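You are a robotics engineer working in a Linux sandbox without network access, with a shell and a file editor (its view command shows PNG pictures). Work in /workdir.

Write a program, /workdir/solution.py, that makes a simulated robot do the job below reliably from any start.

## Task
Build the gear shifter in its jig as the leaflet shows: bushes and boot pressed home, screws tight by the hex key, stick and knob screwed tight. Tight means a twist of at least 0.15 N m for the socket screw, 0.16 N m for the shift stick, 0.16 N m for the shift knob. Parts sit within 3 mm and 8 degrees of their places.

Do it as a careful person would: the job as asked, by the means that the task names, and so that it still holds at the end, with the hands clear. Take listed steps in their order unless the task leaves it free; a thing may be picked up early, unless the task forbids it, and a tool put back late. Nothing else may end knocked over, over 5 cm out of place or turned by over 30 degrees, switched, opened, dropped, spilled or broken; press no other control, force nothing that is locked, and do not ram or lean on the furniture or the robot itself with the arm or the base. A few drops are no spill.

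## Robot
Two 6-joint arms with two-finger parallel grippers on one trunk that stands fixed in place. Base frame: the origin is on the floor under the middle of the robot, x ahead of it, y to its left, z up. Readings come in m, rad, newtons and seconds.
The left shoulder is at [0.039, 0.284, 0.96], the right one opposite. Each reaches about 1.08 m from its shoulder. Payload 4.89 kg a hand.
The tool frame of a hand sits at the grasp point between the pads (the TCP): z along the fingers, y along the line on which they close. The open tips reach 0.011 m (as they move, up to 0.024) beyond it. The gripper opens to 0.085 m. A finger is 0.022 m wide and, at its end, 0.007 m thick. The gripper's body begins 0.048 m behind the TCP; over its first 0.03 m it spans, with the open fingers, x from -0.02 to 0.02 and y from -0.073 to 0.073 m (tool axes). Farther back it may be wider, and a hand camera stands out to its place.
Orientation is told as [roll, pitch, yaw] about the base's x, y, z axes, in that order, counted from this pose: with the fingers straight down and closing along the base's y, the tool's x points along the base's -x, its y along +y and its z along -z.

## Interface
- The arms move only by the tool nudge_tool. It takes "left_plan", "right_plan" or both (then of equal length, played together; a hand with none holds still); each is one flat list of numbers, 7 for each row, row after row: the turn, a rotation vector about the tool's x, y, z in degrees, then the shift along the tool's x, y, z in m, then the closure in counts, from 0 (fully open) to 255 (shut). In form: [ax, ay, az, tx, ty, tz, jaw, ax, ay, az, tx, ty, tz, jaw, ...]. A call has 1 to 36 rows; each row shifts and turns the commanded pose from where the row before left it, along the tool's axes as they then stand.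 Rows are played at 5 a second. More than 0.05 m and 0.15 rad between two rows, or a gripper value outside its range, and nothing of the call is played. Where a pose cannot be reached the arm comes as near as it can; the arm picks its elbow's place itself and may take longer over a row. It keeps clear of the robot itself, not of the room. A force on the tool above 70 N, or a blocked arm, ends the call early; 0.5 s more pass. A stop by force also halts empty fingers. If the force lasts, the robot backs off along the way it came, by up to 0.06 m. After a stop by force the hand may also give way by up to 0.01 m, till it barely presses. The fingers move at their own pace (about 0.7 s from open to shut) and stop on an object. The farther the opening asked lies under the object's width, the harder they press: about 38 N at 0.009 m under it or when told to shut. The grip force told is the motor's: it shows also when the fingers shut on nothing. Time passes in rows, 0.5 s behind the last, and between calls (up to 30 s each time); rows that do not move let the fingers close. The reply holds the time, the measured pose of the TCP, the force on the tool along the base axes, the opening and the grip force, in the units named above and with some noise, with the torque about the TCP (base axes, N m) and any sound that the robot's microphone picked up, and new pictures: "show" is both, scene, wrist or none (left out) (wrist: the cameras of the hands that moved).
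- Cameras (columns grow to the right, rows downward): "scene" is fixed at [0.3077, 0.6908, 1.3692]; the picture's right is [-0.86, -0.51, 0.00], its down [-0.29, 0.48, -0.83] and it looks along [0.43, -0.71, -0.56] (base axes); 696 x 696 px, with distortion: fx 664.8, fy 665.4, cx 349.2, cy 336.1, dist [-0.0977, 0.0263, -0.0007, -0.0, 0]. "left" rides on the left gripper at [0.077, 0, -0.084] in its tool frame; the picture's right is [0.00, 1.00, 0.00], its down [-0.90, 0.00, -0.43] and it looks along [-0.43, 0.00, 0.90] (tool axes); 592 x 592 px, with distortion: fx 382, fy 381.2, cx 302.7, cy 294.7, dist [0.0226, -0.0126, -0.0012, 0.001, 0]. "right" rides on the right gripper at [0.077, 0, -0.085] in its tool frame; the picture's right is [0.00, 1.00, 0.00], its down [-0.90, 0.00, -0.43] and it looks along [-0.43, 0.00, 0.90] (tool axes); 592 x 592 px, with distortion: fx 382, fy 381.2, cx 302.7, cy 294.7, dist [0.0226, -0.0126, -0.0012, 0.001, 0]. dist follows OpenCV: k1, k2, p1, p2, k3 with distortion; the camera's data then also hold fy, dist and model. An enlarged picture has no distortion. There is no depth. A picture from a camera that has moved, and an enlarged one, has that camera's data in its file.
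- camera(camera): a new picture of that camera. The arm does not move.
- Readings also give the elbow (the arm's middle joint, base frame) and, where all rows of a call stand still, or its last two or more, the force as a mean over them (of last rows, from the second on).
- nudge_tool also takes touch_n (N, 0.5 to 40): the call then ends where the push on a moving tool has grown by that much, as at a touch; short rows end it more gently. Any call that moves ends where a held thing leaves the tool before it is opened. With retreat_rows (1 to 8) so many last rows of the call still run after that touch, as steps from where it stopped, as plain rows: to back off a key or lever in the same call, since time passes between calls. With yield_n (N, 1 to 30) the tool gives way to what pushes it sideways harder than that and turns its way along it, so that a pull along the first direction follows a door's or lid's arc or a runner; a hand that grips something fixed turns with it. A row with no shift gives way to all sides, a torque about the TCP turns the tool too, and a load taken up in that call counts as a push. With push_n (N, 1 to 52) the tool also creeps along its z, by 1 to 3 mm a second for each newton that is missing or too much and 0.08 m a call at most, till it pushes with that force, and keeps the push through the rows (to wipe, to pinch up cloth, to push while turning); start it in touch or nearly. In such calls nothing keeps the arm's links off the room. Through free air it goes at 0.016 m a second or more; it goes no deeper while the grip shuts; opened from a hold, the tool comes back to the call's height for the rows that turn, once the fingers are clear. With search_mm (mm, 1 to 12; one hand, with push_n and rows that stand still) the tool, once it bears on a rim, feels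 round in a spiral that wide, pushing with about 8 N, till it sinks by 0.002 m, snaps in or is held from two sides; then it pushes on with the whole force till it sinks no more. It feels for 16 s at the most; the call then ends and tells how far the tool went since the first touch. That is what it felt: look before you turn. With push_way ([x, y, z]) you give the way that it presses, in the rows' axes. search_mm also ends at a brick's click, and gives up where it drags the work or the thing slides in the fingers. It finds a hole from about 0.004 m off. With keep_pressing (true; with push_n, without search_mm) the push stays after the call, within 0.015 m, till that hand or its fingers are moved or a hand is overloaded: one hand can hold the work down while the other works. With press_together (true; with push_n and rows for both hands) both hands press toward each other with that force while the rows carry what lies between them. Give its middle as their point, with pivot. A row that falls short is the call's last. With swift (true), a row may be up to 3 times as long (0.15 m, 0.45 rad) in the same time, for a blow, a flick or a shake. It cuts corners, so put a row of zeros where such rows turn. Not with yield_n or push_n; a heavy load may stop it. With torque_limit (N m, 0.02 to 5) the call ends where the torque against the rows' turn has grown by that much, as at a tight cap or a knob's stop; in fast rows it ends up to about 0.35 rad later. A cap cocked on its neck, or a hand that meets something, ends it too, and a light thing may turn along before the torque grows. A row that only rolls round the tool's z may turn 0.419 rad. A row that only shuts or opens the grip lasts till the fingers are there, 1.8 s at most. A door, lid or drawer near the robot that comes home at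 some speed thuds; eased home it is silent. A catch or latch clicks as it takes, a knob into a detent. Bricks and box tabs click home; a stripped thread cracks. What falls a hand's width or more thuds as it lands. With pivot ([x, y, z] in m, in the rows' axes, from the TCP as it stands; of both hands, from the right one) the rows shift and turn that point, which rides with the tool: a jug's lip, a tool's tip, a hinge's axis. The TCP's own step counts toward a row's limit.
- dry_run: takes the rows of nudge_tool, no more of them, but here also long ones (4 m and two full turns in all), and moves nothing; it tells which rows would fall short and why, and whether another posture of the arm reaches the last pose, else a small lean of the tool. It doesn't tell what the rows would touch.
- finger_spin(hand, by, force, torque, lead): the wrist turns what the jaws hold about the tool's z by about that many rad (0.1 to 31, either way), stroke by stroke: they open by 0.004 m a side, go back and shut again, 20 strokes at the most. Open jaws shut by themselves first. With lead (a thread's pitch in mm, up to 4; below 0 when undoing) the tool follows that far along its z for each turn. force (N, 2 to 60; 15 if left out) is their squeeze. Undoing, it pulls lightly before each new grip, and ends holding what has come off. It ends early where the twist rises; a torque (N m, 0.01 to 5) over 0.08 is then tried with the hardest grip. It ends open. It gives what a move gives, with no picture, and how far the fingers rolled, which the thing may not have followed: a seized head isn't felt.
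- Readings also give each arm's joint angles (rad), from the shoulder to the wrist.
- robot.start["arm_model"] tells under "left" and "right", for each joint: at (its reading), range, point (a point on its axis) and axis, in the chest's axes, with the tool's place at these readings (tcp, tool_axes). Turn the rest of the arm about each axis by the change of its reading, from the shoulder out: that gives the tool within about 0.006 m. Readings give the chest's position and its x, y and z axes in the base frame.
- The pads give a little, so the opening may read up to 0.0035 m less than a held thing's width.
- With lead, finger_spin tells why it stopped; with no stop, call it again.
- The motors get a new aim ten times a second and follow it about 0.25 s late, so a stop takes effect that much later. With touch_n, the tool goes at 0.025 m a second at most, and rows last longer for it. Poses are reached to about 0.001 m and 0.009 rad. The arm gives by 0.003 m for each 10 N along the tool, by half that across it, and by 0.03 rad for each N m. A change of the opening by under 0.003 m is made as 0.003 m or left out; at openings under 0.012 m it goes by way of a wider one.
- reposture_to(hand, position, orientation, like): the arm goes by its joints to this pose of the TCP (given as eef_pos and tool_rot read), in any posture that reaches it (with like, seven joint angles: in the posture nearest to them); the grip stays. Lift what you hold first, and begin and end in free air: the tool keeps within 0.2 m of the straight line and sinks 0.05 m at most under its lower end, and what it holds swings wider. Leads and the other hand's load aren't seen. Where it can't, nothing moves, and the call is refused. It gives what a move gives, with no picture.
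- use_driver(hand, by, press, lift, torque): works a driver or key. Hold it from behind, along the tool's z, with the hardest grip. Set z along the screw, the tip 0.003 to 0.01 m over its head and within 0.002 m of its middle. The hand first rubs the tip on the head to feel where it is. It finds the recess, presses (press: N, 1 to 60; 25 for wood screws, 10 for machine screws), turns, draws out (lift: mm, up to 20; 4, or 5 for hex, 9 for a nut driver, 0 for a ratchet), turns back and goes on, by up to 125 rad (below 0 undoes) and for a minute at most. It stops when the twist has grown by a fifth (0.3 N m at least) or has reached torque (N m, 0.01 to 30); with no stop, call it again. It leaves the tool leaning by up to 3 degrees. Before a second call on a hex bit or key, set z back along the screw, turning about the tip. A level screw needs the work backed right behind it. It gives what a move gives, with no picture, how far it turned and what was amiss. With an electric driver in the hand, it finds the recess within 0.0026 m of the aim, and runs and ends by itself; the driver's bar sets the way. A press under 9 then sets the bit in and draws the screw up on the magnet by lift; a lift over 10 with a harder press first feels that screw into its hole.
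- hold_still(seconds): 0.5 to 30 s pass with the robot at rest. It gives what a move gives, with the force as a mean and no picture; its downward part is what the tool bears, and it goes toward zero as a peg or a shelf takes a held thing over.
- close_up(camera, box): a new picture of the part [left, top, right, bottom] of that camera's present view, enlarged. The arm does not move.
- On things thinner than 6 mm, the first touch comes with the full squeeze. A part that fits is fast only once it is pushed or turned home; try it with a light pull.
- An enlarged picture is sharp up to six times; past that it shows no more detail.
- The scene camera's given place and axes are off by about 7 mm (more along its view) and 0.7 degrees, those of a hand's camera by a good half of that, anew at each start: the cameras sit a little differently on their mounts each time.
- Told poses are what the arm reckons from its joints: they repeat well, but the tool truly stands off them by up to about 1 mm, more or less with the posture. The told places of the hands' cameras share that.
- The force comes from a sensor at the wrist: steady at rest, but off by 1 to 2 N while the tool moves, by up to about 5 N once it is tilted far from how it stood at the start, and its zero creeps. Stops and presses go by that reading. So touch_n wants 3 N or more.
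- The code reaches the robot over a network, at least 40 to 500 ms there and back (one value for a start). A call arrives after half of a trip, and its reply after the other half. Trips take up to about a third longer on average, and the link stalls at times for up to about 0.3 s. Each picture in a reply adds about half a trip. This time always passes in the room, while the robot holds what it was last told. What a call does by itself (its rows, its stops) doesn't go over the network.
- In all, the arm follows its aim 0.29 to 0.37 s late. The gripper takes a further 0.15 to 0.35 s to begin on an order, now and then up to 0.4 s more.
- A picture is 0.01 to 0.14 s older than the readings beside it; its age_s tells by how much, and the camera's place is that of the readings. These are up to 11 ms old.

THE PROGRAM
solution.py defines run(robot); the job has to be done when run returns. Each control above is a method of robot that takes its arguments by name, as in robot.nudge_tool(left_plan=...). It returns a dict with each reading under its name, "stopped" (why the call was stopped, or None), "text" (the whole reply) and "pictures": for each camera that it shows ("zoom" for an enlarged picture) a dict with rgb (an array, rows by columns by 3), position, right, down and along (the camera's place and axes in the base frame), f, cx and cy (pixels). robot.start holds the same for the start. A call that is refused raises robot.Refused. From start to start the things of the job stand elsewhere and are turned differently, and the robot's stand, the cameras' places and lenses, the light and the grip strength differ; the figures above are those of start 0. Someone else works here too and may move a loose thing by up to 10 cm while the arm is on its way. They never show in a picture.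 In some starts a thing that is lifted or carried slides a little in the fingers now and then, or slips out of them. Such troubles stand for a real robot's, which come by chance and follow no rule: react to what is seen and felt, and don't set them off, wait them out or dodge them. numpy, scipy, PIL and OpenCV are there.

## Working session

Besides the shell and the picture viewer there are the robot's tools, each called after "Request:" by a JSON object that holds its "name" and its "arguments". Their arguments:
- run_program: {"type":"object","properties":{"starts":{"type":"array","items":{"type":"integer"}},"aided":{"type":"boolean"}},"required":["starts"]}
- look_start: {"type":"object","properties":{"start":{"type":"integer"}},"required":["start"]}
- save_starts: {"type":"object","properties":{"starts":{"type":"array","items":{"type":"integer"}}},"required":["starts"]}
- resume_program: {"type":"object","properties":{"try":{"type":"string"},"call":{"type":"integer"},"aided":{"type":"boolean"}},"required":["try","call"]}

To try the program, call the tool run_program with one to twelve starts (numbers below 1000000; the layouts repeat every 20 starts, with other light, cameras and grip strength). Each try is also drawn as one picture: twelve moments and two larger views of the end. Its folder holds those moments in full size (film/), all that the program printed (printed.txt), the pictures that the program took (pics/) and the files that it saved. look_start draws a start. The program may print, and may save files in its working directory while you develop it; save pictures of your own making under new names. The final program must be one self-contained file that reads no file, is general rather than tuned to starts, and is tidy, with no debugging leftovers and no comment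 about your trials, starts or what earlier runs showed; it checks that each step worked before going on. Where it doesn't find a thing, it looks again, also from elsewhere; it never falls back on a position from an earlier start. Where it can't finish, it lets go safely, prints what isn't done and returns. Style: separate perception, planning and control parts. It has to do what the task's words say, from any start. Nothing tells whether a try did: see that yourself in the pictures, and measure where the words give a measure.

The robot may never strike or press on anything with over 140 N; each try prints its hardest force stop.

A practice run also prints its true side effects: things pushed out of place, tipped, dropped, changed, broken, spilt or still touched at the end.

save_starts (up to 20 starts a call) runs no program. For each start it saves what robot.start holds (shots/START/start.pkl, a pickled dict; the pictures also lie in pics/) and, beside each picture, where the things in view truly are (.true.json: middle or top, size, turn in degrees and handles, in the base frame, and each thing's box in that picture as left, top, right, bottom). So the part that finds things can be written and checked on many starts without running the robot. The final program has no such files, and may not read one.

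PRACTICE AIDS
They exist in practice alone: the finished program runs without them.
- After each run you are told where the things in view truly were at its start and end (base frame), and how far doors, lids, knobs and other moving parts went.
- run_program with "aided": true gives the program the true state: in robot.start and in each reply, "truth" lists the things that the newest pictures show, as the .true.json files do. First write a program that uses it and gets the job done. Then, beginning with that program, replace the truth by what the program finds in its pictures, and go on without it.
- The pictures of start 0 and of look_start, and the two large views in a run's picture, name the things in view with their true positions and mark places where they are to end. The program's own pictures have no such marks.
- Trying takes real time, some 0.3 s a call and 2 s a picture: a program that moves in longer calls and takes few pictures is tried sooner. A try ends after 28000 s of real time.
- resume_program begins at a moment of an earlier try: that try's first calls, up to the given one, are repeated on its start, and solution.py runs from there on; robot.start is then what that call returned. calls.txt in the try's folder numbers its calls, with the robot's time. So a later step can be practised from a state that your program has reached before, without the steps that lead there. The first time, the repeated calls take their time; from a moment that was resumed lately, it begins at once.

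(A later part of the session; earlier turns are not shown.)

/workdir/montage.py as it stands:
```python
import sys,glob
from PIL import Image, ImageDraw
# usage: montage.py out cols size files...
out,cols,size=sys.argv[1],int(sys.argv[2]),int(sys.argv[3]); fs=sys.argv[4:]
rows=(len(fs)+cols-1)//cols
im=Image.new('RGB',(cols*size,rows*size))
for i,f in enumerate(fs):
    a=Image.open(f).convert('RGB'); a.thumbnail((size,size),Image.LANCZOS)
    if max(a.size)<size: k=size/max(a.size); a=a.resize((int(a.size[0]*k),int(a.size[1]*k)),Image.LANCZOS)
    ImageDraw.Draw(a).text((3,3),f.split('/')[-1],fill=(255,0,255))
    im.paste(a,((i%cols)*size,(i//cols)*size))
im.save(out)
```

```bash
cd /workdir; sed -n 400,780p src/60_job.py; cat dev.py droptest.py solution.py
```

```text
            try:
                action()
            except Trouble as trouble:
                print(f"leaving: {trouble}")

    # ---- Picking up

    def fetch(self, thing, planner):
        """Picks a thing up in the way that planner(obstacles, sides) finds. Returns the arm."""
        plan = planner(self.bench.obstacles(thing), tuple(SHOULDERS))
        if plan is None:
            raise Trouble(f"the {thing.kind} is out of the fingers' reach")
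        arm = self.arms[plan.side]
        arm.asked = FULL_OPENING
        arm.travel(within_reach(plan.side, shifted(plan.pick, LOOK_RISE * UP)))
        known = thing.pose
        if not self.eyes.sight(arm, thing):
            raise Lost(thing, "is not where it was")
        pick = thing.pose @ inverse(known) @ plan.pick
        moved = np.linalg.norm(pick[:3, 3] - plan.pick[:3, 3]) > 3 * MM or np.abs(pick - plan.pick).max() > 3 * DEG
        plan = moved and planner(self.bench.obstacles(thing), (plan.side,)) or plan._replace(pick=pick)
        opening = arm.asked = min((plan.grip.width + 2 * plan.gap) * MM, FULL_OPENING)
        above = apply(thing.pose, thing.shape.corners)[:, 2].max() - plan.pick[2, 3] + 30 * MM
        arm.travel(within_reach(plan.side, shifted(plan.pick, above * UP)), rest=0)
        arm.feel_to(plan.pick, 5 * MM)
        if np.linalg.norm(arm.pose[:3, 3] - plan.pick[:3, 3]) > 2.5 * MM or not arm.seize(thing, plan.grip):
            arm.move_jaws(opening)
            arm.rise(above)
            raise Lost(thing, "could not be gripped")
        lift = lift_for(thing)
        self.bench.enter(thing)
        arm.rise(lift)
        aside = sidestep(arm.pose, arm.skin(), self.bench.obstacles(thing))
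        if not np.allclose(aside, arm.pose):
            arm.slide(aside)
        return arm

    def make_room(self, thing, planner, extra=()):
        """Moves the thing, or a loose one next to it, until the planner finds a way past all and the extra things."""
        bench = self.bench
        for _ in range(6):
            if planner(bench.obstacles(thing) + list(extra), tuple(SHOULDERS)):
                return
            neighbours = [other for other in bench.loose() if 0 < np.linalg.norm(other.middle - thing.middle) < 0.16]
            for mover in [thing] + sorted(neighbours, key=lambda other: np.linalg.norm(other.middle - thing.middle)):
                goals = plan_relay(mover, bench.obstacles(mover))
                if goals is not None and (mover is thing or plan_relay(thing, bench.obstacles(thing, mover)) is not None):
                    self.relay(mover, goals)
                    break
            else:
                self.shove(thing)
        raise Trouble(f"the {thing.kind} can't be laid so that it can be taken")

    def shove(self, thing):
        """Pushes a thing into the open with the fingertips, and looks how it then rests."""
        plan = thing.carrier is None and plan_shove(thing, self.bench.obstacles(thing))
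        if not plan:
            raise Trouble(f"the {thing.kind} lies out of the fingers' reach")
        arm = self.arms[plan.side]
        arm.move_jaws(0)
        arm.travel(within_reach(arm.side, shifted(plan.start, 30 * MM * UP)))
        if arm.feel_to(plan.start, force=5):
            arm.rise(1 * MM)
        arm.feel_to(shifted(arm.pose, plan.way), 5 * MM, force=6)
        thing.pose = shifted(thing.pose, (arm.pose - plan.start)[:3, 3] * (1, 1, 0) - 5 * MM * unit(plan.way))
        self.leave_lying(arm, thing)

    def leave_lying(self, arm, thing):
        """Takes the hand off a thing, and looks how that rests."""
        arm.rise(30 * MM)
        if not self.eyes.inspect(thing):
            raise Lost(thing, "did not stay where it was put")

    def relay(self, thing, goals):
        """Moves a thing to where it can be taken in a better way."""
        self.set_down(self.fetch(thing, lambda others, sides: plan_transfer(thing, goals, RELAY_RISE, others, sides)), goals)

    def set_down(self, arm, goals):
        """Puts the held thing on the bench in one of these poses, and looks how it then rests."""
        thing = arm.load
        self.lower(arm, self.hover(arm, goals, RELAY_RISE, None))
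        arm.release()
        self.leave_lying(arm, thing)

    # ---- Putting in

    def hover(self, arm, goals, rise, carrier):
        """Brings the held thing over the best of the goals and looks. Returns that goal as it then is."""
        base, tools = np.eye(4) if carrier is None else carrier.pose, goals @ inverse(arm.hold)
        costs = Relief(self.bench.obstacles(arm.load), goals[0][:3, 3]).costs(arm.side, tools, arm.grip.skin(3.5), rise)
        best = (costs if np.isfinite(costs.min()) else posture(arm.side, tools).stretch).argmin()
        arm.travel(shifted(tools[best], rise * UP))
        self.eyes.sight_load(arm, carrier, goals[best][:3, 3] + (rise - HOVER) * UP)
        return goals[best] if carrier is None else carrier.pose @ inverse(base) @ goals[best]

    def lower(self, arm, goal):
        """Lets the held thing down onto a goal until it bears. Returns how far above the goal it is."""
        tool = goal @ inverse(arm.hold)
        arm.slide(shifted(tool, (arm.pose[2, 3] - tool[2, 3] - 2 * MM) * UP))
        arm.feel_to(shifted(tool, -3 * MM * UP))
        return arm.load.pose[2, 3] - goal[2, 3]

    def work_in(self, arm, goal):
        """Feels for the way in with a thing that bears on a rim. Returns how far above the goal it ends."""
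        thing, before = arm.load, arm.load.pose[2, 3]
        if thing.kind == "lever":
            for angle in np.array([-12, 24, -42, 60, -30]) * DEG:
                arm.swing(thing.pose[:3, 3], angle, push_n=5, torque_limit=0.15)
                if thing.pose[2, 3] < before - 2 * MM:
                    break
        if thing.pose[2, 3] > before - 2 * MM:
            arm.play([], rest=5, push_n=10, search_mm=3)
        arm.feel_to(shifted(arm.pose, (goal[2, 3] - thing.pose[2, 3] - 3 * MM) * UP))
        return thing.pose[2, 3] - goal[2, 3]

    def insert(self, arm, step, carrier):
        """Brings the held thing down into its seat, and keeps hold of it."""
        for _ in range(3):
            goal = self.hover(arm, step.goals(carrier), step.rise, carrier)
            height = self.lower(arm, goal)
            for _ in range(2):
                if height > step.tolerance:
                    height = self.work_in(arm, goal)
            if height <= step.tolerance:
                return
            arm.rise(step.rise - height)
        raise Trouble(f"the {step.kind} doesn't go in")

    def let_go(self, arm, step, carrier):
        """Leaves the held thing in its seat, and looks whether it stays there."""
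        thing, seat = arm.load, carrier.pose @ step.seat
        arm.release()
        thing.pose = upright(seat[:3, 3], yaw_of(seat if thing.shape.period else thing.pose))
        self.bench.enter(thing, carrier)
        arm.rise(30 * MM)
        height = self.eyes.height_over(arm.close_up(box_round(thing, 20 * MM)), thing, step.entry + HOVER)
        if step.tolerance < height <= step.slide + step.tolerance:
            height = self.press(thing, 10)
        if height > step.tolerance:
            raise Lost(thing, "is not seen in its seat")

    def planner_for(self, thing, step, carrier):
        return lambda others, sides: plan_transfer(thing, step.goals(carrier), step.rise, others, sides)

    def mount(self, step, finish=None):
        """Fetches a thing and seats it in the jig; finish(arm) is done before it is let go. Returns the thing."""
        jig = self.bench.jig
        if not self.bench.seated(step, jig):
            thing = self.bench.spare(step.kind)
            planner = self.planner_for(thing, step, jig)
            self.make_room(thing, planner)
            arm = self.fetch(thing, planner)
            self.insert(arm, step, jig)
            if finish:
                finish(arm)
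            self.let_go(arm, step, jig)
        return self.bench.seated(step, jig)

    def prepare(self):
        """Moves the loose parts that the growing shifter would hem in, while they can still be taken."""
        built = []
        for step in STEPS:
            thing, jig = self.bench.spare(step.kind), self.bench.jig
            planner = self.planner_for(thing, step, jig)
            if step.kind in LOOSE_KINDS and not planner(built + self.bench.fixtures(), tuple(SHOULDERS)):
                self.make_room(thing, planner, built)
            built.append(Thing(step.kind, jig.pose @ step.seat))

    def press(self, thing, force):
        """Presses with the fingertips on a thing's top, on both sides of the lever if it sits round that.

        Returns how far above its seat the thing then is.
        """
        opening = 0.0 if thing.kind == "bush" else 17 * MM
        for arm in sorted(self.arms.values(), key=lambda arm: np.linalg.norm(arm.pose[:3, 3] - thing.top)):
            pose = plan_press(arm.side, thing.top, opening, self.bench.obstacles(thing))
            if pose is not None:
                break
        else:
            raise Trouble(f"the {thing.kind} is out of the fingertips' reach")
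        arm.rise(25 * MM)
        arm.move_jaws(opening)
        arm.travel(shifted(pose, 24 * MM * UP))
        arm.feel_to(shifted(pose, -4 * MM * UP))
        arm.push(force, 10)
        height = arm.pose[2, 3] - pose[2, 3]
        arm.rise(30 * MM)
        return height

    def snaps(self):
        return sum(arm.snaps for arm in self.arms.values())

    def press_home(self, step):
        """Seats a thing that has to snap in. If it doesn't under the hand that brings it, presses on its top."""
        snaps = self.snaps()
        thing = self.mount(step, (lambda arm: arm.push(32, 10)) if step.kind == "boot" else None)
        for force in (42, 52):
            if self.snaps() > snaps:
                return
            height = self.press(thing, force)
        if self.snaps() == snaps and height > SEAT_TOLERANCE:
            raise Trouble(f"the {thing.kind} doesn't go home")

    # ---- Turning by hand

    def twirl(self, thing, step, angle, torque):
        """Turns a thing down its thread, stroke by stroke, by this angle or until the twist has reached the torque.

        Returns the arm and the highest twist.
        """
        thread, highest, stalls = THREADS[thing.kind], 0.0, 0
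        sinking = min(thread.left(thing, step.seat), angle / thread.angle(1.0))
        plan = plan_twirl(thing, sinking, self.bench.obstacles(thing))
        if plan is None:
            raise Trouble(f"the {thing.kind} is out of the fingers' reach")
        arm, grasp = self.arms[plan.side], inverse(thing.pose) @ plan.stroke.start
        opening = arm.asked = (plan.grip.width + 2 * plan.gap) * MM
        clear = thing.shape.height - min(plan.grip.lowest) * MM + 18 * MM
        arm.travel(within_reach(arm.side, shifted(plan.stroke.start, 55 * MM * UP)))
        self.eyes.refit(arm.close_up(box_round(thing, 40 * MM)), self.bench.jig)
        arm.travel(within_reach(arm.side, shifted(thing.pose @ grasp, clear * UP)), rest=0)
        arm.feel_to(thing.pose @ grasp, 4 * MM)
        while True:
            if not arm.pinch(plan.grip):
                arm.move_jaws(opening)
                raise Lost(thing, "can't be gripped on its thread")
            turned, twist = arm.wind(thing.middle, min(plan.stroke.angle, angle), 3, torque)
            arm.move_jaws(opening)
            thread.run_down(thing, step.seat, turned)
            angle, highest, stalls = angle - max(turned, 20 * DEG), max(highest, twist), stalls + (twist > thread.needed)
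            if twist >= torque or stalls == 3 or angle < 20 * DEG:
                arm.rise(clear)
                return arm, highest
            arm.play(arc(turned_about(thing.pose @ grasp, thing.middle, -UP * turned), thing.middle, -turned))

    def run_in(self, step):
        """Puts a screw in and runs it down by hand, short of its seat."""
        screw, thread = self.mount(step), THREADS["screw"]
        for _ in range(3):
            angle = thread.angle(thread.left(screw, step.seat) - KEY_SHARE)
            if angle < np.pi:
                break
            arm, _ = self.twirl(screw, step, angle, EASY_TWIST)
            view = arm.close_up(box_round(screw, 30 * MM))
            self.eyes.refit(view, self.bench.jig)
            height = self.eyes.height_over(view, screw, thread.travel - thread.left(screw, step.seat) + 1 * MM)
            if SEAT_TOLERANCE + 1 * MM < height < np.inf:
                screw.pose = shifted(screw.pose, height * UP)

    def screw_on(self, step):
        """Sets a thing on its thread and turns it until it is tight."""
        def catch_thread(arm):
            axis = arm.load.pose[:3, 3]
            room = room_to_turn(arm.side, arm.pose, axis, arm.grip.skin(4), self.bench.obstacles(arm.load))
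            arm.swing(axis, room, push_n=4, torque_limit=0.12)

        thing, thread = self.mount(step, catch_thread), THREADS[step.kind]
        _, twist = self.twirl(thing, step, thread.angle(2 * thread.travel), thread.torque)
        if twist <= thread.needed or thread.left(thing, step.seat) > thread.travel / 2:
            raise Trouble(f"the {thing.kind} doesn't get tight on its seat")

    # ---- The key

    def hand_with(self, thing):
        return next((arm for arm in self.arms.values() if arm.load is thing), None)

    def dip_key(self, arm, target, yaw, aside, deepest):
        """Looks, then lets the key down on the target, so far beside its middle, until it touches.

        Returns how far below the target's top the tip then is.
        """
        arm.travel(arm.holding(upright(target.top + KEY_HOVER * UP, yaw)))
        self.eyes.sight_key(arm, target)
        spot = upright(target.top, yaw) @ make_pose((0, aside, 0))
        arm.slide(arm.holding(shifted(spot, 13 * MM * UP)), 5 * MM)
        if not arm.feel_to(arm.holding(shifted(spot, 2 * MM * UP)), 1.5 * MM, KEY_TOUCH):
            arm.steer(spot[:3, 3])
            arm.feel_to(shifted(arm.aim, -(deepest + 2 * MM) * UP), 1.2 * MM, KEY_TOUCH)
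        return target.top[2] - arm.load.pose[2, 3]

    def gauge_key(self, arm, target, yaw):
        """Touches the rim of the target's hole, which tells how far the key sticks out. Tells whether that worked."""
        for _ in range(4):
            depth = self.dip_key(arm, target, yaw, 4.8 * MM, 4 * MM)
            arm.hold = arm.hold @ make_pose(depth * UP)
            if abs(depth) < 2.5 * MM:
                return True
        return False

    def ready_key(self, screws):
        """Has a hand hold the key well, over the first of these screws. Returns the arm and its stroke."""
        key, head = self.bench.spare("key"), screws[0].top
        for _ in range(3):
            arm = self.hand_with(key)
            if arm is None:
                self.stow_key()
                arm = self.fetch(key, lambda others, sides: plan_key_grasp(key, screws, others, sides))
            relief = Relief(self.bench.obstacles(key), head)
            stroke = plan_stroke(arm.side, arm.holding(upright(head)), head, arm.grip.skin(0), relief, KEY_STROKES)
            if np.isfinite(stroke.cost) and self.gauge_key(arm, screws[0], yaw_of(stroke.start @ arm.hold)):
                if apply(inverse(arm.hold), arm.grip.skin(0))[:, 2].min() < (arm.grip.lowest[0] + 8) * MM:
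                    return arm, stroke
            self.stow_key()
        raise Trouble("the key can't be brought to a screw")

    def tighten(self, steps):
        """Tightens the screw of the first of these steps; the key is held in a way that suits the others too."""
        screws, thread, trust = [self.bench.seated(step, self.bench.jig) for step in steps], THREADS["screw"], 0
        screw = screws[0]
        for _ in range(15):
            if trust <= 0:
                (arm, stroke), trust = self.ready_key(screws), 3
                yaw = yaw_of(stroke.start @ arm.hold)
            depth = self.dip_key(arm, screw, yaw, 0.0, SOCKET_DEPTH + 2.5 * MM)
            if depth > SOCKET_DEPTH / 2:
                arm.hold = arm.hold @ make_pose((depth - SOCKET_DEPTH) * UP)
            turned, twist = arm.wind(screw.top, stroke.angle + KEY_PLAY, KEY_PUSH, thread.torque) if depth > -1.2 * MM else (0, 0)
            entered = arm.load.pose[2, 3] < screw.top[2] - SOCKET_DEPTH / 2
            twist -= arm.draw_out(screw.top, SOCKET_DEPTH + 3 * MM)
            thread.run_down(screw, steps[0].seat, turned)
            if entered and twist >= thread.sure:
                if thread.left(screw, steps[0].seat) > thread.travel / 2:
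                    raise Trouble("a screw binds before it is home")
                return
            trust = trust - 1 if entered else 0
        raise Trouble("a screw doesn't get tight")

    def return_key(self, arm):
        """Tries to put the key, which is held by its handle, back into its hole in the holder."""
        key, holder = arm.load, self.bench.holder
        seat = holder.pose @ KEY_RETURN.seat
        bore, (goals, skews) = Thing("bore", seat), key_turns(seat, 10.0)
        costs = Relief(self.bench.obstacles(key), bore.top).costs(arm.side, arm.holding(goals), arm.grip.skin(3.5), 40 * MM)
        yaw = yaw_of(goals[(skews + (costs if np.isfinite(costs.min()) else 100 * posture(arm.side, arm.holding(goals)).stretch)).argmin()])
        for attempt in range(8):
            if attempt % 2 == 0:
                self.gauge_key(arm, bore, yaw)
            if self.dip_key(arm, bore, yaw, 0.0, 7 * MM) > 2.5 * MM:
                arm.feel_to(shifted(arm.aim, (seat[2, 3] - key.pose[2, 3] - 3 * MM) * UP), 2 * MM)
                if key.pose[2, 3] < seat[2, 3] + 8 * MM:
                    arm.release()
                    key.pose = upright(seat[:3, 3], yaw)
                    self.bench.enter(key, holder)
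                    arm.rise(45 * MM)
                    return

    def stow_key(self):
        """Stands the key in the holder, from the hand or from where it fell."""
        key, holder = self.bench.spare("key"), self.bench.holder
        if key.carrier is None:
            arm = self.hand_with(key)
            if arm is None:
                planner = self.planner_for(key, KEY_RETURN, holder)
                self.make_room(key, planner)
                arm = self.fetch(key, planner)
            if arm.grip == KEY_GRIP:
                self.return_key(arm)
            else:
                self.insert(arm, KEY_RETURN, holder)
                self.let_go(arm, KEY_RETURN, holder)
        if key.carrier is None:
            raise Trouble("the key doesn't go back into the holder")


def run(robot):
    builder = Builder(robot)
    try:
        builder.build()
        print("The shifter is built.")
    except (Trouble, robot.Refused) as trouble:
        print(f"Stopped, as {trouble}. Not done: {', '.join(builder.undone)}.")
    finally:
        builder.leave()
"""dev harness: logs calls and fits"""
import resource, sys, time, pickle, os, traceback
import numpy as np, cv2
from PIL import Image
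import core as C
from dv import draw, fmt
np.set_printoptions(precision=2,suppress=True,linewidth=200)
CAP=[3400]
class Cap(Exception): pass
class Rec:
    def __init__(s,robot,n0=0): s.r=robot; s.start=robot.start; s.Refused=robot.Refused; s.n=n0; s.t=0; s.truth=None; s.last=None
    def __getattr__(s,name):
        def f(**kw):
            if s.t>CAP[0]: raise Cap()
            r=getattr(s.r,name)(**kw); s.n+=1; s.last=r
            s.t=r.get('time_s',s.t)
            if r.get('truth'): s.truth=r['truth']
            side='left' if ('left_plan' in kw or kw.get('hand')=='left') else 'right'
            if name in('camera','close_up'): print('  #%d %s %s'%(s.n,name,kw.get('camera')))
            else:
                plan=kw.get(side+'_plan'); o={k:v for k,v in kw.items() if not k.endswith('_plan')}
                d=''
                if plan is not None:
                    p=np.reshape(plan,(-1,7)); d='%dr j%d'%(len(p),p[-1,6])
                txt=r.get('text','')
                extra=' | '.join(l for l in txt.split('\n') if not any(l.startswith(k) for k in('left_','right_','time_s','chest','left joints','right joints')) and l.strip())
                print('  #%d t%.1f %s %s %s -> %s %s F%s T%s o%.1f g%.0f %s'%(s.n,s.t,side[0].upper(),d or name,o or '',(np.array(r[side+'_eef_pos'])*1000).round(1),np.degrees(r[side+'_tool_rot']).round(1),np.round(r[side+'_contact_force'],1),np.round(r[side+'_wrist_torque'],2),r[side+'_opening']*1000,r[side+'_grip_force'],extra[:400]))
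            return r
        return f
REC=[None]
def start(robot,overlays=True,n0=0):
    sys.stdout=open('log.txt','w',buffering=1)
    r=Rec(robot,n0); REC[0]=r
    orig=C.refine
    def refine(views,thing,*a,**k):
        before=thing.pose
        s=orig(views,thing,*a,**k)
        print('    fit %s %.2f %s moved %s'%(thing.kind,s,fmt(thing.pose),((C.apply(thing.pose,thing.shape.middle)-C.apply(before,thing.shape.middle))*1000).round(2)))
        if overlays:
            os.makedirs('ov',exist_ok=True)
            others=k.get('others',a[1] if len(a)>1 else ())
            v=views[-1]
            if not hasattr(v,'img'): v.img=v.rgb.copy(); v.n=r.n; v.k=len(os.listdir('ov'))
            draw(v,[thing],others,img=v.img,col=(255,0,255) if thing.kind=='jig' else (0,255,0))
            Image.fromarray(v.img).save('ov/%04d_%03d.jpg'%(v.n,v.k),quality=92)
        return s
    C.refine=refine
    for name in ('plan_transfer','plan_key_grasp'):
        def wrapped(thing,*a,_f=getattr(C,name),**k):
            p=_f(thing,*a,**k)
            print('    plan',thing.kind,p and '%s %.1f w%.0f gap%.1f %s'%(p.side,p.cost,p.grip.width,p.gap,np.degrees(C.tool_angles(p.pick)).round()))
            return p
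        setattr(C,name,wrapped)
    def spy(owner,name,tell):
        f=getattr(owner,name)
        def g(*a,**k):
            out=f(*a,**k); print('  >',name,tell(out,*a,**k)); return out
        setattr(owner,name,g)
    spy(C,'fit_height',lambda o,v,t,*a:'%s %.1f score %.2f'%(t.kind,o[0]*1000,o[1]))
    spy(C,'fit_resting',lambda o,v,t,*a:'%s %.2f mid %s tilt %.0f'%(t.kind,o,(t.middle*1000).round(1),C.tilt_of(t.pose)/C.DEG))
    spy(C,'detect',lambda o,v,k,kn,fallen=False:'%s %s %s'%(k,fallen,['%.2f %s %.0f'%(s,(t.middle*1000).round(),C.tilt_of(t.pose)/C.DEG) for s,t in o[:4]]))
    spy(C.Builder,'dip_key',lambda o,s,arm,t,y,aside,d:'%s depth %.1f lean %.1f tips at %.1f'%('gauge' if aside else 'set',o*1000,np.degrees(C.tool_angles(arm.pose)[1]),1000*C.apply(C.inverse(arm.hold),arm.grip.skin(0))[:,2].min()))
    spy(C.Builder,'lower',lambda o,s,arm,g:'%s %.1f'%(arm.load.kind,o*1000))
    spy(C.Builder,'work_in',lambda o,s,arm,g:'%s %.1f'%(arm.load.kind,o*1000))
    spy(C.Builder,'press',lambda o,s,t,f:'%s %.1f snaps %d'%(t.kind,o*1000,s.snaps()))
    spy(C.Thread,'run_down',lambda o,s,t,seat,a:'%s turned %.0f left %.1f'%(t.kind,a/C.DEG,s.left(t,seat)*1000))
    spy(C.Arm,'wind',lambda o,s,*a:'turned %.0f twist %.2f zero %s'%(o[0]/C.DEG,o[1],s.zero.at(s.told[:3,2]).round(2)))
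    spy(C,'plan_twirl',lambda o,*a:o and '%s c%.1f gap%.1f %.0f %s'%(o.side,o.cost,o.gap,o.stroke.angle/C.DEG,np.degrees(C.tool_angles(o.stroke.start)).round()))
    persist=C.Builder.persist
    def logged(job,task):
        def once():
            try: return task()
            except C.Trouble:
                print(''.join(traceback.format_exc().splitlines(True)[-7:])); raise
        persist(job,once)
        save(job,'s%02d'%(25-len(job.undone)),what=job.undone[0])
    C.Builder.persist=logged
    return r
def save(job,name,**extra):
    robot=job.arms['left'].robot
    for a in job.arms.values(): a.robot=None
    pickle.dump((job,robot.n,extra),open(name+'.pkl','wb'))
    for a in job.arms.values(): a.robot=robot
    print('== saved',name,extra,'at call',robot.n,'t %.0f cpu %.0f rss %d clock %s'%(robot.t,time.process_time(),resource.getrusage(0).ru_maxrss//1024,time.strftime('%H:%M')))
def load(path,robot):
    job,n,extra=pickle.load(open(path,'rb'))
    robot.n=n
    for a in job.arms.values():
        a.__dict__.setdefault('zero',C.Zero()); a.__dict__.setdefault('snaps',0)
        if not hasattr(a,'optics'): a.optics=C.Optics(); a.optics.correction=a.correction
        a.robot=robot; a.note(robot.start)
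        if a.grip: a.grip=C.Grip(*a.grip)
    for t in job.bench.obstacles(): t.shape=C.SHAPES[t.kind]
    job.__dict__.setdefault('undone',['x']); job.bench.__dict__.setdefault('missing',[]); job.eyes.__dict__.setdefault('overviews',1)
    return job
"""dev only: lets things fall on purpose, to practise the recovery"""
import os, re, functools, traceback
import numpy as np
import dev, core as C
from core import *
from dv import NAMES
TODO=[None]; RNG=[None]; SPOT=[None]
def truth_of(kind):
    for t in dev.REC[0].truth or []:
        if NAMES.get(t['name'],t['name'])==kind or (kind=='key' and 'key' in t['name']):
            if SPOT[0] is None or not any(np.linalg.norm(np.array(t['centre'])-o.middle)<0.012 for o in SPOT[0].others() if o.carrier):
                print('    TRUTH',kind,{k:(np.round(np.array(v)*(1000 if k in('centre','size') else 1),1).tolist() if not isinstance(v,(str,dict)) else v) for k,v in t.items() if k not in('name','box','handles')})
def patch():
    go=C.Arm.go_over
    def go_over(s,pose,rest=0):
        if s.load is not None and s.load.kind==TODO[0]:
            TODO[0]=None
            route=plan_route(s.side,s.pose,pose,s.skin(),s.bench.obstacles(s.load),0.03)
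            k=int(RNG[0].integers(0,max(1,len(route)-4))); rows=[]; aim=s.aim
            shut=round(np.interp(s.asked,JAW_OPENINGS,JAW_COUNTS)); wide=round(np.interp(s.grip.width*MM+9*MM,JAW_OPENINGS,JAW_COUNTS))
            for i,p in enumerate(route[:k+4]):
                rows+=[[*r,wide if i>=k else shut] for r in rows_to(aim,p)]; aim=p
            print('DROP',s.load.kind,'row',k,'of',len(route),'at',(apply(route[min(k+2,len(route)-1)]@s.hold,s.load.shape.middle)*1000).round())
            for f in range(0,len(rows),36):
                s.note(s.robot.nudge_tool(**{s.side+'_plan':[float(x) for r in rows[f:f+36] for x in r]}))
            s.note_lead(aim,False)
            s.move_jaws(s.asked)
        return go(s,pose,rest)
    C.Arm.go_over=go_over
    for name in('fit_resting','detect'):
        def w(v,t,*a,_f=getattr(C,name),**k):
            o=_f(v,t,*a,**k); truth_of(t if isinstance(t,str) else t.kind); return o
        setattr(C,name,w)
    def drag(t,o,_f=C.plan_drag):
        p=_f(t,o); print('    plan drag',p and (p.side,(p.way*1000).round())); return p
    C.plan_drag=drag
def attempt(job,name,kind,task,drop=True):
    TODO[0]=kind if drop else None; job.undone=[name]; t0=dev.REC[0].t; b=job.bench
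    print('TASK',name)
    try: job.persist(task); print('RESULT',name,'drop' if drop else '','OK %.0fs'%(dev.REC[0].t-t0))
    except C.Trouble:
        print('RESULT',name,'FAILED %.0fs'%(dev.REC[0].t-t0)); b.missing.clear()
        try: job.free_hands()
        except C.Trouble: b.missing.clear()
        for t in b.loose():
            if t.kind==kind: b.forget(t); b.keep_outs.append(t)
def round_trip(job,kind,first):
    """carries a thing towards the jig, and from where it falls back to the holder"""
    b=job.bench; step=Step(kind,upright(np.array(dict(HOLDER_STOCK)[kind])*MM),14*MM); th=b.spare(kind)
    if TODO[0]:
        st=next(s for s in STEPS if s.kind==('screw' if kind=='key' else kind))
        if kind=='key':
            screws=[Thing('screw',b.jig.pose@s.seat) for s in STEPS if s.kind=='screw']
            arm=job.fetch(th,lambda o,s:plan_key_grasp(th,screws,o,s))
            st=plan_stroke(arm.side,arm.holding(upright(screws[0].top)),screws[0].top,arm.grip.skin(0),Relief(b.obstacles(th),screws[0].top),KEY_STROKES)
            arm.travel(shifted(st.start,KEY_HOVER*UP))
        else: job.hover(job.fetch(th,job.planner_for(th,st,b.jig)),st.goals(b.jig),st.rise,b.jig)
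    if kind=='key': return job.stow_key()
    if th.carrier is None:
        pl=job.planner_for(th,step,b.holder); job.make_room(th,pl); arm=job.fetch(th,pl); job.insert(arm,step,b.holder); job.let_go(arm,step,b.holder)
def run(robot,groups,cap=1600):
    start=int(re.search(r'start(\d+)',os.getcwd()).group(1)); RNG[0]=np.random.default_rng(start+int(re.search(r'(\d+)_start',os.getcwd()).group(1))*100)
    dev.CAP[0]=cap; r=dev.start(robot); patch(); C.ATTEMPTS=4
    job=C.Builder(r); SPOT[0]=job.bench
    try:
        job.undone=['survey']; job.persist(job.eyes.survey)
        count={}
        for word in groups[start].split():
            kind=word.rstrip('!'); drop=word.endswith('!'); n=count[kind]=count.get(kind,-1)+1
            if kind=='prepare': attempt(job,kind,kind,job.prepare,False); continue
            if job.bench.spare(kind) is None: continue
            if kind in('key','stick','knob'): task=functools.partial(round_trip,job,kind,n==0)
            else: task=functools.partial(job.mount,[s for s in STEPS if s.kind==kind][n])
            attempt(job,kind,kind,task,drop)
    except dev.Cap: print('CAP')
    dev.CAP[0]=1e9; job.undone=[]; job.leave()
import sys; sys.path.insert(0,'/workdir')
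import droptest
A='pin! bush! pin! bush! cup! lever! cap! ring! collar! plate!'
A2='prepare cup! lever! cap! ring! collar! plate! boot! screw! screw!'
B='prepare pin pin collar plate screw! screw! screw! screw! boot! key! stick!'
K='key! stick! knob! key! stick! knob! pin! bush! bush! pin!'
K2='knob! stick! key! knob! stick! key! bush! pin! bush! pin!'
G={2:A,5:A,15:A,6:A2,10:A2,7:B,3:B,18:B,4:K,11:K2,12:K}
def run(robot): droptest.run(robot,G)
```

```bash
cd /workdir; ls runs/022_start2 | head -20; ls runs/022_start2/pics | head -12; ls runs/022_start2/pics | wc -l; cat pm.py dv.py t12.py; grep -n -A2 "fit_resting" runs/022_start2/log.txt | head -40
```

```text
calls.txt
film
film.png
log.txt
ov
pics
printed.txt
s24.pkl
solution.py
000_left.json
000_left.png
000_right.json
000_right.png
000_scene.json
000_scene.png
004_left.json
004_left.png
006_left.json
006_left.png
010_right.json
010_right.png
342
"""pm.py cols size RUN:call ... ; call -> latest picture at or before that log call; 'o' suffix = overlay; RUN:fN = film frame"""
import sys,glob,os,re,subprocess
def picture(run,call):
    ov=call.endswith('o'); call=call.rstrip('o')
    if call[0]=='f': return sorted(glob.glob('runs/%s/film/*'%run))[int(call[1:])]
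    call=int(call)
    if ov: return [f for f in sorted(glob.glob('runs/%s/ov/*'%run)) if int(os.path.basename(f)[:4])<=call][-1]
    k=sum(1 for l in open('runs/%s/log.txt'%run) if (m:=re.match(r'\s+#(\d+) (camera|close_up)',l)) and int(m.group(1))<=call)
    fs=[f for f in sorted(glob.glob('runs/%s/pics/*.png'%run),key=lambda f:int(os.path.basename(f).split('_')[0])) if not os.path.basename(f).startswith('000')]
    return fs[k-1]
if __name__=='__main__':
    pre=os.environ.get('R','022')
    fs=[picture(pre+'_start'+a.split(':')[0],c) for a in sys.argv[3:] for c in a.split(':')[1].split(',')]
    subprocess.run(['python','montage.py','/tmp/m.png',sys.argv[1],sys.argv[2],*fs])
"""dev helpers for offline work"""
import json, pickle, glob, os, time
import numpy as np, cv2
from PIL import Image
import core as C
from core import *
def pic(path):
    path=path[:-4] if path.endswith('.png') else path
    d=json.load(open(path+'.json'))
    d={k:(np.array(v) if isinstance(v,list) else v) for k,v in d.items()}
    d['rgb']=np.array(Image.open(path+'.png').convert('RGB'))
    return d
def draw(view,things,others=(),k=1,col=(0,255,0),img=None):
    if img is None: img=cv2.resize(view.rgb,None,fx=k,fy=k,interpolation=cv2.INTER_CUBIC)
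    fam=[t for x in things for t in x.family() if t.kind!='leaflet']
    if fam:
        p,_=visible_edges(view,fam,others)
        for u,v in (view.project(p)+0.5)*k-0.5:
            if 0<=u<img.shape[1]-1 and 0<=v<img.shape[0]-1: img[int(round(v)),int(round(u))]=col
    return img
def sheet(imgs,cols,out='view/a.png'):
    h=max(i.shape[0] for i in imgs); w=max(i.shape[1] for i in imgs)
    rows=(len(imgs)+cols-1)//cols
    S=np.zeros((rows*h,cols*w,3),np.uint8)
    for n,i in enumerate(imgs): S[n//cols*h:n//cols*h+i.shape[0],n%cols*w:n%cols*w+i.shape[1]]=i
    Image.fromarray(S).save(out)
def fmt(pose):
    r=Rotation.from_matrix(pose[:3,:3]).as_euler('xyz',degrees=True)
    return '(%.1f %.1f %.1f | %.1f %.1f %.1f)'%(*(pose[:3,3]*1000),*r)
NAMES={'ball lever':'lever','blue pivot cap':'cap','brass thrust ring':'ring','dowel pin':'pin','dust boot':'boot','red collar':'collar','retainer plate':'plate','shift stick':'stick','socket screw':'screw','white pivot cup':'cup','yellow mount bush':'bush','shift knob':'knob'}
def truth(s):
    seen={}
    for c in ('scene','left','right'):
        for t in json.load(open(f'shots/{s}/pics/000_{c}.true.json'))['things']:
            seen[(t['name'],tuple(t['centre']))]=t
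    out={}
    for t in seen.values(): out.setdefault(NAMES.get(t['name'],t['name']),[]).append(t)
    return out
# offline planner check on all layouts
from dv import *
import sys
def layout(s):
    fn=f'/tmp/layout{s}.pkl'
    if not os.path.exists(fn):
        T=truth(s); st=pickle.load(open(f'shots/{s}/start.pkl','rb'))
        views=[View(st['pictures'][c],Optics()) for c in('left','right')]
        L=detect_leaflet(views); out=[('leaflet',L.pose)] if L else []
        sv=[View(st['pictures']['scene'],Optics())]
        f=sorted(detect(views,'jig',[])+detect(sv,'jig',[]),key=lambda x:-x[0]); out.append(('jig',f[0][1].pose))
        a=np.array(T['ring'][0]['centre']); b=np.array(T['stick'][0]['centre'])
        d=b-a; yaw=np.arctan2(d[1],d[0])-np.arctan2(108,-85)
        P=upright((0,0,0),yaw); P[:3,3]=a-apply(P,np.array([12.5,-48,0])*MM); P[2,3]=BENCH_HEIGHT+0.034
        out.append(('holder',P))
        for k in LOOSE_KINDS:
            t=T[k][0]; c=np.array(t['centre'])
            if t.get('tilt',0)>30:
                R=turn(UP*np.radians(t.get('yaw',t.get('turn',0))))@turn([0,np.radians(t['tilt']),0]); out.append((k,make_pose(c-R@SHAPES[k].middle,R))); print(t)
            else: out.append((k,upright((c[0],c[1],BENCH_HEIGHT),np.radians(t.get('yaw',t.get('turn',0))))))
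        pickle.dump(out,open(fn,'wb'))
    b=Bench()
    for k,p in pickle.load(open(fn,'rb')):
        t=new_thing(k,p); b.enter(t)
        if k in('jig','holder'): setattr(b,k,t)
    return b
if __name__=='__main__':
  for s in map(int,sys.argv[1:]):
    b=layout(s); out=[]; t0=time.time()
    for st in STEPS:
        if st.kind=='boot':
            key=b.spare('key'); p=plan_key_grasp(key,[t for t in b.jig.riders if t.kind=='screw'],b.obstacles(key))
            out.append('KEY '+(('%s%.1f %s'%(p.side[0],p.cost,np.degrees(tool_angles(inverse(key.pose)@p.pick)).round()[1:])) if p else 'NONE'))
        th=b.spare(st.kind); goal=b.jig.pose@st.seat
        p=plan_transfer(th,st.goals(b.jig),st.rise,b.obstacles(th))
        if not p or p.cost>3.6: out.append(st.kind[:3]+' '+(('%s%.1f w%d'%(p.side[0],p.cost,p.grip.width)) if p else 'NONE'))
        if not p:
            b0=layout(s); t0_=b0.spare(st.kind); r=plan_relay(t0_,b0.obstacles(t0_)); out.append('[early relay %s]'%(r is not None))
        th.pose=goal; b.enter(th,b.jig)
        if st.kind in('stick','knob'):
            q=plan_twirl(th,GRIPS[st.kind][0],b.obstacles(th)); out.append('(%s)'%(('%s%d'%(q[0][0],q[1].angle/DEG)) if q else 'NONE'))
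        if st.kind in('bush','ring','boot'):
            q=[plan_press(sd,th.top,0 if st.kind=='bush' else 17*MM,b.obstacles(th)) for sd in SHOULDERS]; out.append(st.kind[:2]+'(%d)'%sum(x is not None for x in q))
    print(s,'%.0fs'%(time.time()-t0),b.jig.pose[:2,3].round(2),' '.join(out),flush=True)
72:  > fit_resting lever 0.71 mid [ 737.7 -135.4  790.1] tilt 0
73-    TRUTH lever {'centre': [738.0, -136.0, 790.0], 'size': [26.0, 26.0, 101.0], 'yaw': -92.0, 'tilt': 0, 'foot_top_z': [0.7, 0.8]}
74-== saved s24 {'what': 'survey'} at call 38 t 103 cpu 17 rss 297 clock 16:24
--
117:  > fit_resting pin 0.76 mid [ 829.1 -165.7  749.7] tilt 71
118-    TRUTH pin {'centre': [829.0, -166.0, 751.0], 'size': [8.0, 8.0, 46.0], 'yaw': -148.0, 'tilt': 71, 'foot_top_z': [0.7, 0.8]}
119-    plan pin right 3.1 w8 gap6.0 [-12.  40.  86.]
--
195:  > fit_resting bush 0.28 mid [833.6 -38.7 788.7] tilt 90
196-    TRUTH bush {'centre': [833.0, -39.0, 788.0], 'size': [26.0, 26.0, 21.0], 'yaw': -56.0, 'tilt': 57, 'foot_top_z': [0.8, 0.8]}
197-  #96 t267.2 R 25r j0  -> [ 417.8 -459.9 1078.7] [0.1 0.1 0. ] F[0.5 0.1 0. ] T[-0.01  0.09 -0.01] o85.1 g0 
--
223:  > fit_resting bush 0.28 mid [833.7 -38.6 788.6] tilt 92
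224-    TRUTH bush {'centre': [833.0, -39.0, 788.0], 'size': [26.0, 26.0, 21.0], 'yaw': -56.0, 'tilt': 57, 'foot_top_z': [0.8, 0.8]}
225-bush: the bush can't be found
--
266:  > fit_resting bush 0.29 mid [833.4 -38.6 788.4] tilt 89
267-    TRUTH bush {'centre': [833.0, -39.0, 788.0], 'size': [26.0, 26.0, 21.0], 'yaw': -56.0, 'tilt': 57, 'foot_top_z': [0.8, 0.8]}
268-  #138 t387.3 R 25r j0  -> [ 418.8 -460.5 1078.4] [ 0.1 -0.3  0. ] F[ 0.4  0.  -0.4] T[0.01 0.08 0.  ] o85.1 g0 
--
294:  > fit_resting bush 0.28 mid [833.3 -38.6 789.1] tilt 91
295-    TRUTH bush {'centre': [833.0, -39.0, 788.0], 'size': [26.0, 26.0, 21.0], 'yaw': -56.0, 'tilt': 57, 'foot_top_z': [0.8, 0.8]}
296-bush: the bush can't be found
--
337:  > fit_resting bush 0.31 mid [833.8 -38.4 788. ] tilt 90
338-    TRUTH bush {'centre': [833.0, -39.0, 788.0], 'size': [26.0, 26.0, 21.0], 'yaw': -56.0, 'tilt': 57, 'foot_top_z': [0.8, 0.8]}
339-  #180 t503.4 R 25r j0  -> [ 419.1 -460.7 1078.6] [ 0.3 -0.1 -0.1] F[ 0.4  0.2 -0.2] T[-0.02  0.07  0.01] o85.1 g0 
--
365:  > fit_resting bush 0.29 mid [834.1 -39.2 788.7] tilt 88
366-    TRUTH bush {'centre': [833.0, -39.0, 788.0], 'size': [26.0, 26.0, 21.0], 'yaw': -56.0, 'tilt': 57, 'foot_top_z': [0.8, 0.8]}
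367-bush: the bush can't be found
--
412:  > fit_resting pin 0.20 mid [832.  -84.9 783.4] tilt 59
413-    TRUTH pin {'centre': [821.0, -271.0, 778.0], 'size': [8.0, 8.0, 46.0], 'yaw': -10.0, 'tilt': 90, 'foot_top_z': [0.8, 0.8]}
414-  #216 t604.7 R 36r j0  -> [ 841.9 -298.3  906. ] [ -0.3 -23.9 122.5] F[-0.3 -1.1 -0.4] T[ 0.16 -0.06 -0.05] o85.1 g0 
--
425:  > fit_resting pin 0.56 mid [ 820.9 -269.7  775.3] tilt 91
426-    TRUTH pin {'centre': [821.0, -271.0, 778.0], 'size': [8.0, 8.0, 46.0], 'yaw': -10.0, 'tilt': 90, 'foot_top_z': [0.8, 0.8]}
427-    plan pin None
--
```

```bash
cd /workdir; sed -n 1,125p runs/022_start2/log.txt | cut -c1-170 | grep -v "fit jig" | sed -n 20,110p
```

```text
  #18 close_up right
  #19 t43.3 R 17r j0  -> [822.  -55.3 909.2] [  -0.1    0.1 -133.1] F[-0.3  0.4 -0.3] T[-0.08 -0.04  0.  ] o85.1 g0 
  #20 close_up right
  #21 t50.8 R 25r j0  -> [ 419.8 -460.9 1080.1] [ 0.3 -0.1  0. ] F[ 0.5  0.4 -0.1] T[-0.04  0.09  0.  ] o85.1 g0 
  #22 t57.0 L 27r j0  -> [819.  -26.  908.3] [ -0.2   0.  127.7] F[-0.2  0.   0. ] T[-0.02 -0.02  0.01] o85.1 g0 
  #23 close_up left
  #24 t61.4 L 17r j0  -> [791.6 -88.3 893.4] [  0.2 -36.   52.5] F[ 0.3 -0.5 -0.6] T[ 0.1  -0.06  0.01] o85.1 g0 
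  #25 close_up left
  #26 t65.5 L 16r j0  -> [819.5 -35.4 909. ] [ -0.1 -12.  -22.4] F[ 0.  -0.4  0. ] T[ 0.08 -0.03  0.02] o85.1 g0 
  #27 close_up left
  #28 t69.7 L 16r j0  -> [836.6  22.2 893.2] [  0.2 -35.7 -97.3] F[-0.7  0.   1.5] T[ 0.15 -0.06  0.09] o85.1 g0 
  #29 close_up left
  #30 t73.4 L 14r j0  -> [815.3 -48.5 908.2] [  -0.2    0.1 -147.3] F[0.  0.2 0.5] T[-0.04  0.01  0.  ] o85.1 g0 
  #31 close_up left
  > detect holder False ['0.67 [ 803. -306.  757.] 0']
  > detect collar False ['0.74 [836. 256. 755.] 0']
    TRUTH collar {'centre': [837.0, 257.0, 756.0], 'size': [84.0, 56.0, 31.0], 'yaw': -104.0, 'tilt': 0, 'foot_top_z': [0.7, 0.8]}
  > detect cap False ['0.75 [907. 409. 747.] 0']
    TRUTH cap {'centre': [908.0, 409.0, 747.0], 'size': [36.0, 36.0, 15.0], 'yaw': -139.0, 'tilt': 0, 'foot_top_z': [0.7, 0.8]}
  > detect cup False ['0.73 [707. -42. 747.] 0', '0.47 [683.  49. 747.] 0']
    TRUTH cup {'centre': [707.0, -42.0, 748.0], 'size': [36.0, 36.0, 15.0], 'yaw': -115.0, 'tilt': 0, 'foot_top_z': [0.7, 0.8]}
  > detect boot False ['0.58 [743. 223. 752.] 0', '0.57 [743. 222. 752.] 0', '0.44 [742. 207. 752.] 0', '0.21 [686.  52. 752.] 0']
    TRUTH boot {'centre': [743.0, 223.0, 752.0], 'size': [42.0, 42.0, 25.0], 'yaw': -53.0, 'tilt': 0, 'foot_top_z': [0.7, 0.8]}
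  > detect plate False ['0.75 [685.  52. 747.] 0', '0.58 [686.  58. 747.] 0', '0.06 [1184. -543.  747.] 0']
    TRUTH plate {'centre': [684.0, 52.0, 747.0], 'size': [84.0, 56.0, 14.0], 'yaw': -130.0, 'tilt': 0, 'foot_top_z': [0.7, 0.8]}
  > detect lever False ['0.41 [ 739. -136.  790.] 0', '0.40 [ 738. -136.  790.] 0', '0.15 [ 856. -191.  790.] 0', '0.07 [865. 218. 790.] 0']
    TRUTH lever {'centre': [738.0, -136.0, 790.0], 'size': [26.0, 26.0, 101.0], 'yaw': -92.0, 'tilt': 0, 'foot_top_z': [0.7, 0.8]}
  > detect lever False ['0.41 [ 739. -136.  790.] 0', '0.40 [ 738. -136.  790.] 0', '0.15 [ 856. -191.  790.] 0', '0.07 [865. 218. 790.] 0']
    TRUTH lever {'centre': [738.0, -136.0, 790.0], 'size': [26.0, 26.0, 101.0], 'yaw': -92.0, 'tilt': 0, 'foot_top_z': [0.7, 0.8]}
  #32 t86.9 L 27r j0  -> [ 419.9  461.3 1080.3] [0.1 0.1 0. ] F[-0.2 -0.6  0.4] T[ 0.08 -0.04  0.02] o85.1 g0 
  #33 t93.3 R 28r j0  -> [ 783.3 -178.7  902.1] [  0.3 -36.  137.1] F[-0.4 -1.8 -0.5] T[ 0.26 -0.08 -0.11] o85.1 g0 
  #34 close_up right
  #35 t98.7 R 22r j0  -> [ 677.2 -149.7  902.8] [  0.1 -36.2  12. ] F[ 1.8 -0.6 -0.4] T[0.03 0.2  0.09] o85.1 g0 
  #36 close_up right
  #37 t103.0 R 17r j0  -> [735.6 -75.6 902.2] [  0.  -36.1 -87.8] F[0.4 0.8 1.2] T[-0.01  0.1   0.  ] o85.1 g0 
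  #38 close_up right
    fit lever 0.77 (737.7 -135.4 739.4 | 0.0 0.0 89.0) moved [ 0.21 -0.19 -0.61]
    fit lever 0.72 (737.6 -135.4 739.6 | 0.2 -0.0 88.4) moved [0.   0.   0.19]
    fit lever 0.71 (737.6 -135.4 739.6 | 0.2 0.0 88.4) moved [0.   0.   0.06]
    fit lever 0.33 (788.6 -179.0 809.3 | 112.8 4.9 -128.7) moved [ 0.63 -0.83 -0.48]
    fit lever 0.28 (788.7 -179.3 809.5 | 112.9 -0.7 -130.9) moved [ 0.15 -0.55 -0.09]
    fit lever 0.28 (788.9 -179.5 809.6 | 113.0 -0.6 -130.9) moved [ 0.2  -0.15  0.06]
  > fit_resting lever 0.71 mid [ 737.7 -135.4  790.1] tilt 0
    TRUTH lever {'centre': [738.0, -136.0, 790.0], 'size': [26.0, 26.0, 101.0], 'yaw': -92.0, 'tilt': 0, 'foot_top_z': [0.7, 0.8]}
== saved s24 {'what': 'survey'} at call 38 t 103 cpu 17 rss 297 clock 16:24
TASK pin
    plan pin right 0.4 w8 gap6.0 [ 0. -6. 29.]
    plan pin right 0.4 w8 gap6.0 [ 0. -6. 29.]
  #39 t113.7 R 23r j0  -> [ 833.7 -218.   859.8] [ 0.1 -6.  28.9] F[ 0.4 -0.1  0.7] T[0.01 0.06 0.03] o85.1 g0 
  #40 close_up right
    fit holder 0.67 (781.7 -343.5 772.7 | -0.0 -0.1 -111.6) moved [ 0.91  0.21 -1.39]
    fit pin 0.62 (836.2 -217.0 742.6 | 0.1 0.1 -111.6) moved [-0.12  0.    0.12]
  #41 t115.9 R 5r j195  -> [ 834.2 -218.8  817.4] [ 0.2 -6.  28.4] F[0.2 0.  0.4] T[0.01 0.04 0.02] o19.5 g0 
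  #42 t117.7 R 5r j195 {'touch_n': 8.0} -> [ 834.4 -218.7  799.1] [ 0.2 -6.  28.4] F[ 0.3 -0.2  0.1] T[0.03 0.06 0.02] o19.5 g0 
  #43 t119.2 R 2r j255  -> [ 834.4 -218.7  799.1] [ 0.1 -6.  28.4] F[ 0.3 -0.4  0.5] T[0.03 0.04 0.03] o8.0 g33 
  #44 t121.2 R 6r j255  -> [ 834.1 -218.7  835.4] [ 0.2 -6.  28.4] F[ 0.5 -0.3 -0.6] T[0.03 0.08 0.  ] o8.0 g34 
DROP pin row 3 of 12 at [ 833. -113.  826.]
  #45 t124.3 R 7r j204  -> [831.1 -85.3 859.9] [ 0.  -5.9 22.9] F[ 0.   0.1 -0.3] T[-0.01  0.    0.02] o16.3 g0 
  #46 t127.0 R 2r j255  -> [830.6 -84.4 860.1] [ 0.  -5.9 22.9] F[ 0.1 -0.1 -0.3] T[0.01 0.01 0.  ] o0.0 g28 
    ~~~~~~~~~^^^^^^^^^^^^
  File "/workdir/core.py", line 1717, in play
    self.check_load()
    ~~~~~~~~~~~~~~~^^
  File "/workdir/core.py", line 1648, in check_load
    raise Lost(thing, "slipped out of the fingers")
core.Lost: the pin slipped out of the fingers

pin: the pin slipped out of the fingers
  #47 t129.2 R 7r j255  -> [830.7 -84.3 900. ] [ 0.  -5.9 22.9] F[ 0.4 -0.2 -0.5] T[0.03 0.06 0.  ] o0.0 g28 
  #48 t135.2 R 26r j0  -> [843.2 -86.6 963.6] [  0.1   0.  164.3] F[-0.2 -0.1  0. ] T[ 0.01 -0.03  0.02] o85.1 g0 
  #49 camera right
  #50 t141.0 R 24r j0  -> [821.1 -86.9 963.2] [ 0.1 -0.1 14.3] F[ 0.3  0.  -0.3] T[0.   0.04 0.01] o85.1 g0 
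  #51 camera right
  > detect pin False ['0.19 [ 931. -220.  763.] 0', '0.19 [ 722. -136.  763.] 0', '0.12 [ 856. -162.  763.] 0', '0.08 [ 895. -207.  763.] 0']
    TRUTH pin {'centre': [829.0, -166.0, 751.0], 'size': [8.0, 8.0, 46.0], 'yaw': -148.0, 'tilt': 71, 'foot_top_z': [0.7, 0.8]}
  > detect pin True ['0.34 [ 853. -166.  769.] 20', '0.33 [ 831. -165.  754.] 90', '0.28 [ 804. -156.  746.] 74', '0.27 [732. -38. 778.] 6']
    TRUTH pin {'centre': [829.0, -166.0, 751.0], 'size': [8.0, 8.0, 46.0], 'yaw': -148.0, 'tilt': 71, 'foot_top_z': [0.7, 0.8]}
  #52 t150.3 R 21r j0  -> [ 871.5 -225.   881.2] [  0.  -36.1 108.4] F[ 0.3 -1.8 -0.7] T[ 0.26 -0.02  0.01] o85.1 g0 
  #53 close_up right
  #54 t155.3 R 20r j0  -> [ 868.2 -164.1  895.6] [-0.2 -0.1  8.4] F[ 0.3 -0.5 -0.3] T[0.07 0.04 0.01] o85.1 g0 
  #55 close_up right
  #56 t160.2 R 20r j0  -> [ 857.  -156.9  896.3] [   0.1  -11.9 -116.4] F[ 0.2 -0.1  0. ] T[0.02 0.02 0.  ] o85.1 g0 
  #57 close_up right
    fit pin 0.36 (834.5 -165.8 747.8 | -4.7 24.2 -1.5) moved [-0.93 -1.31  1.57]
    fit pin 0.33 (834.5 -165.7 747.8 | -4.6 23.9 -1.5) moved [-0.02 -0.01  0.01]
    fit pin 0.78 (826.3 -144.1 757.3 | 108.9 1.0 7.9) moved [ 0.49 -2.33 -0.9 ]
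    fit pin 0.76 (826.2 -144.1 757.2 | 108.8 1.0 7.9) moved [-0.05 -0.03 -0.13]
  > fit_resting pin 0.76 mid [ 829.1 -165.7  749.7] tilt 71
    TRUTH pin {'centre': [829.0, -166.0, 751.0], 'size': [8.0, 8.0, 46.0], 'yaw': -148.0, 'tilt': 71, 'foot_top_z': [0.7, 0.8]}
    plan pin right 3.1 w8 gap6.0 [-12.  40.  86.]
    plan pin right 3.1 w8 gap6.0 [-12.  40.  86.]
```

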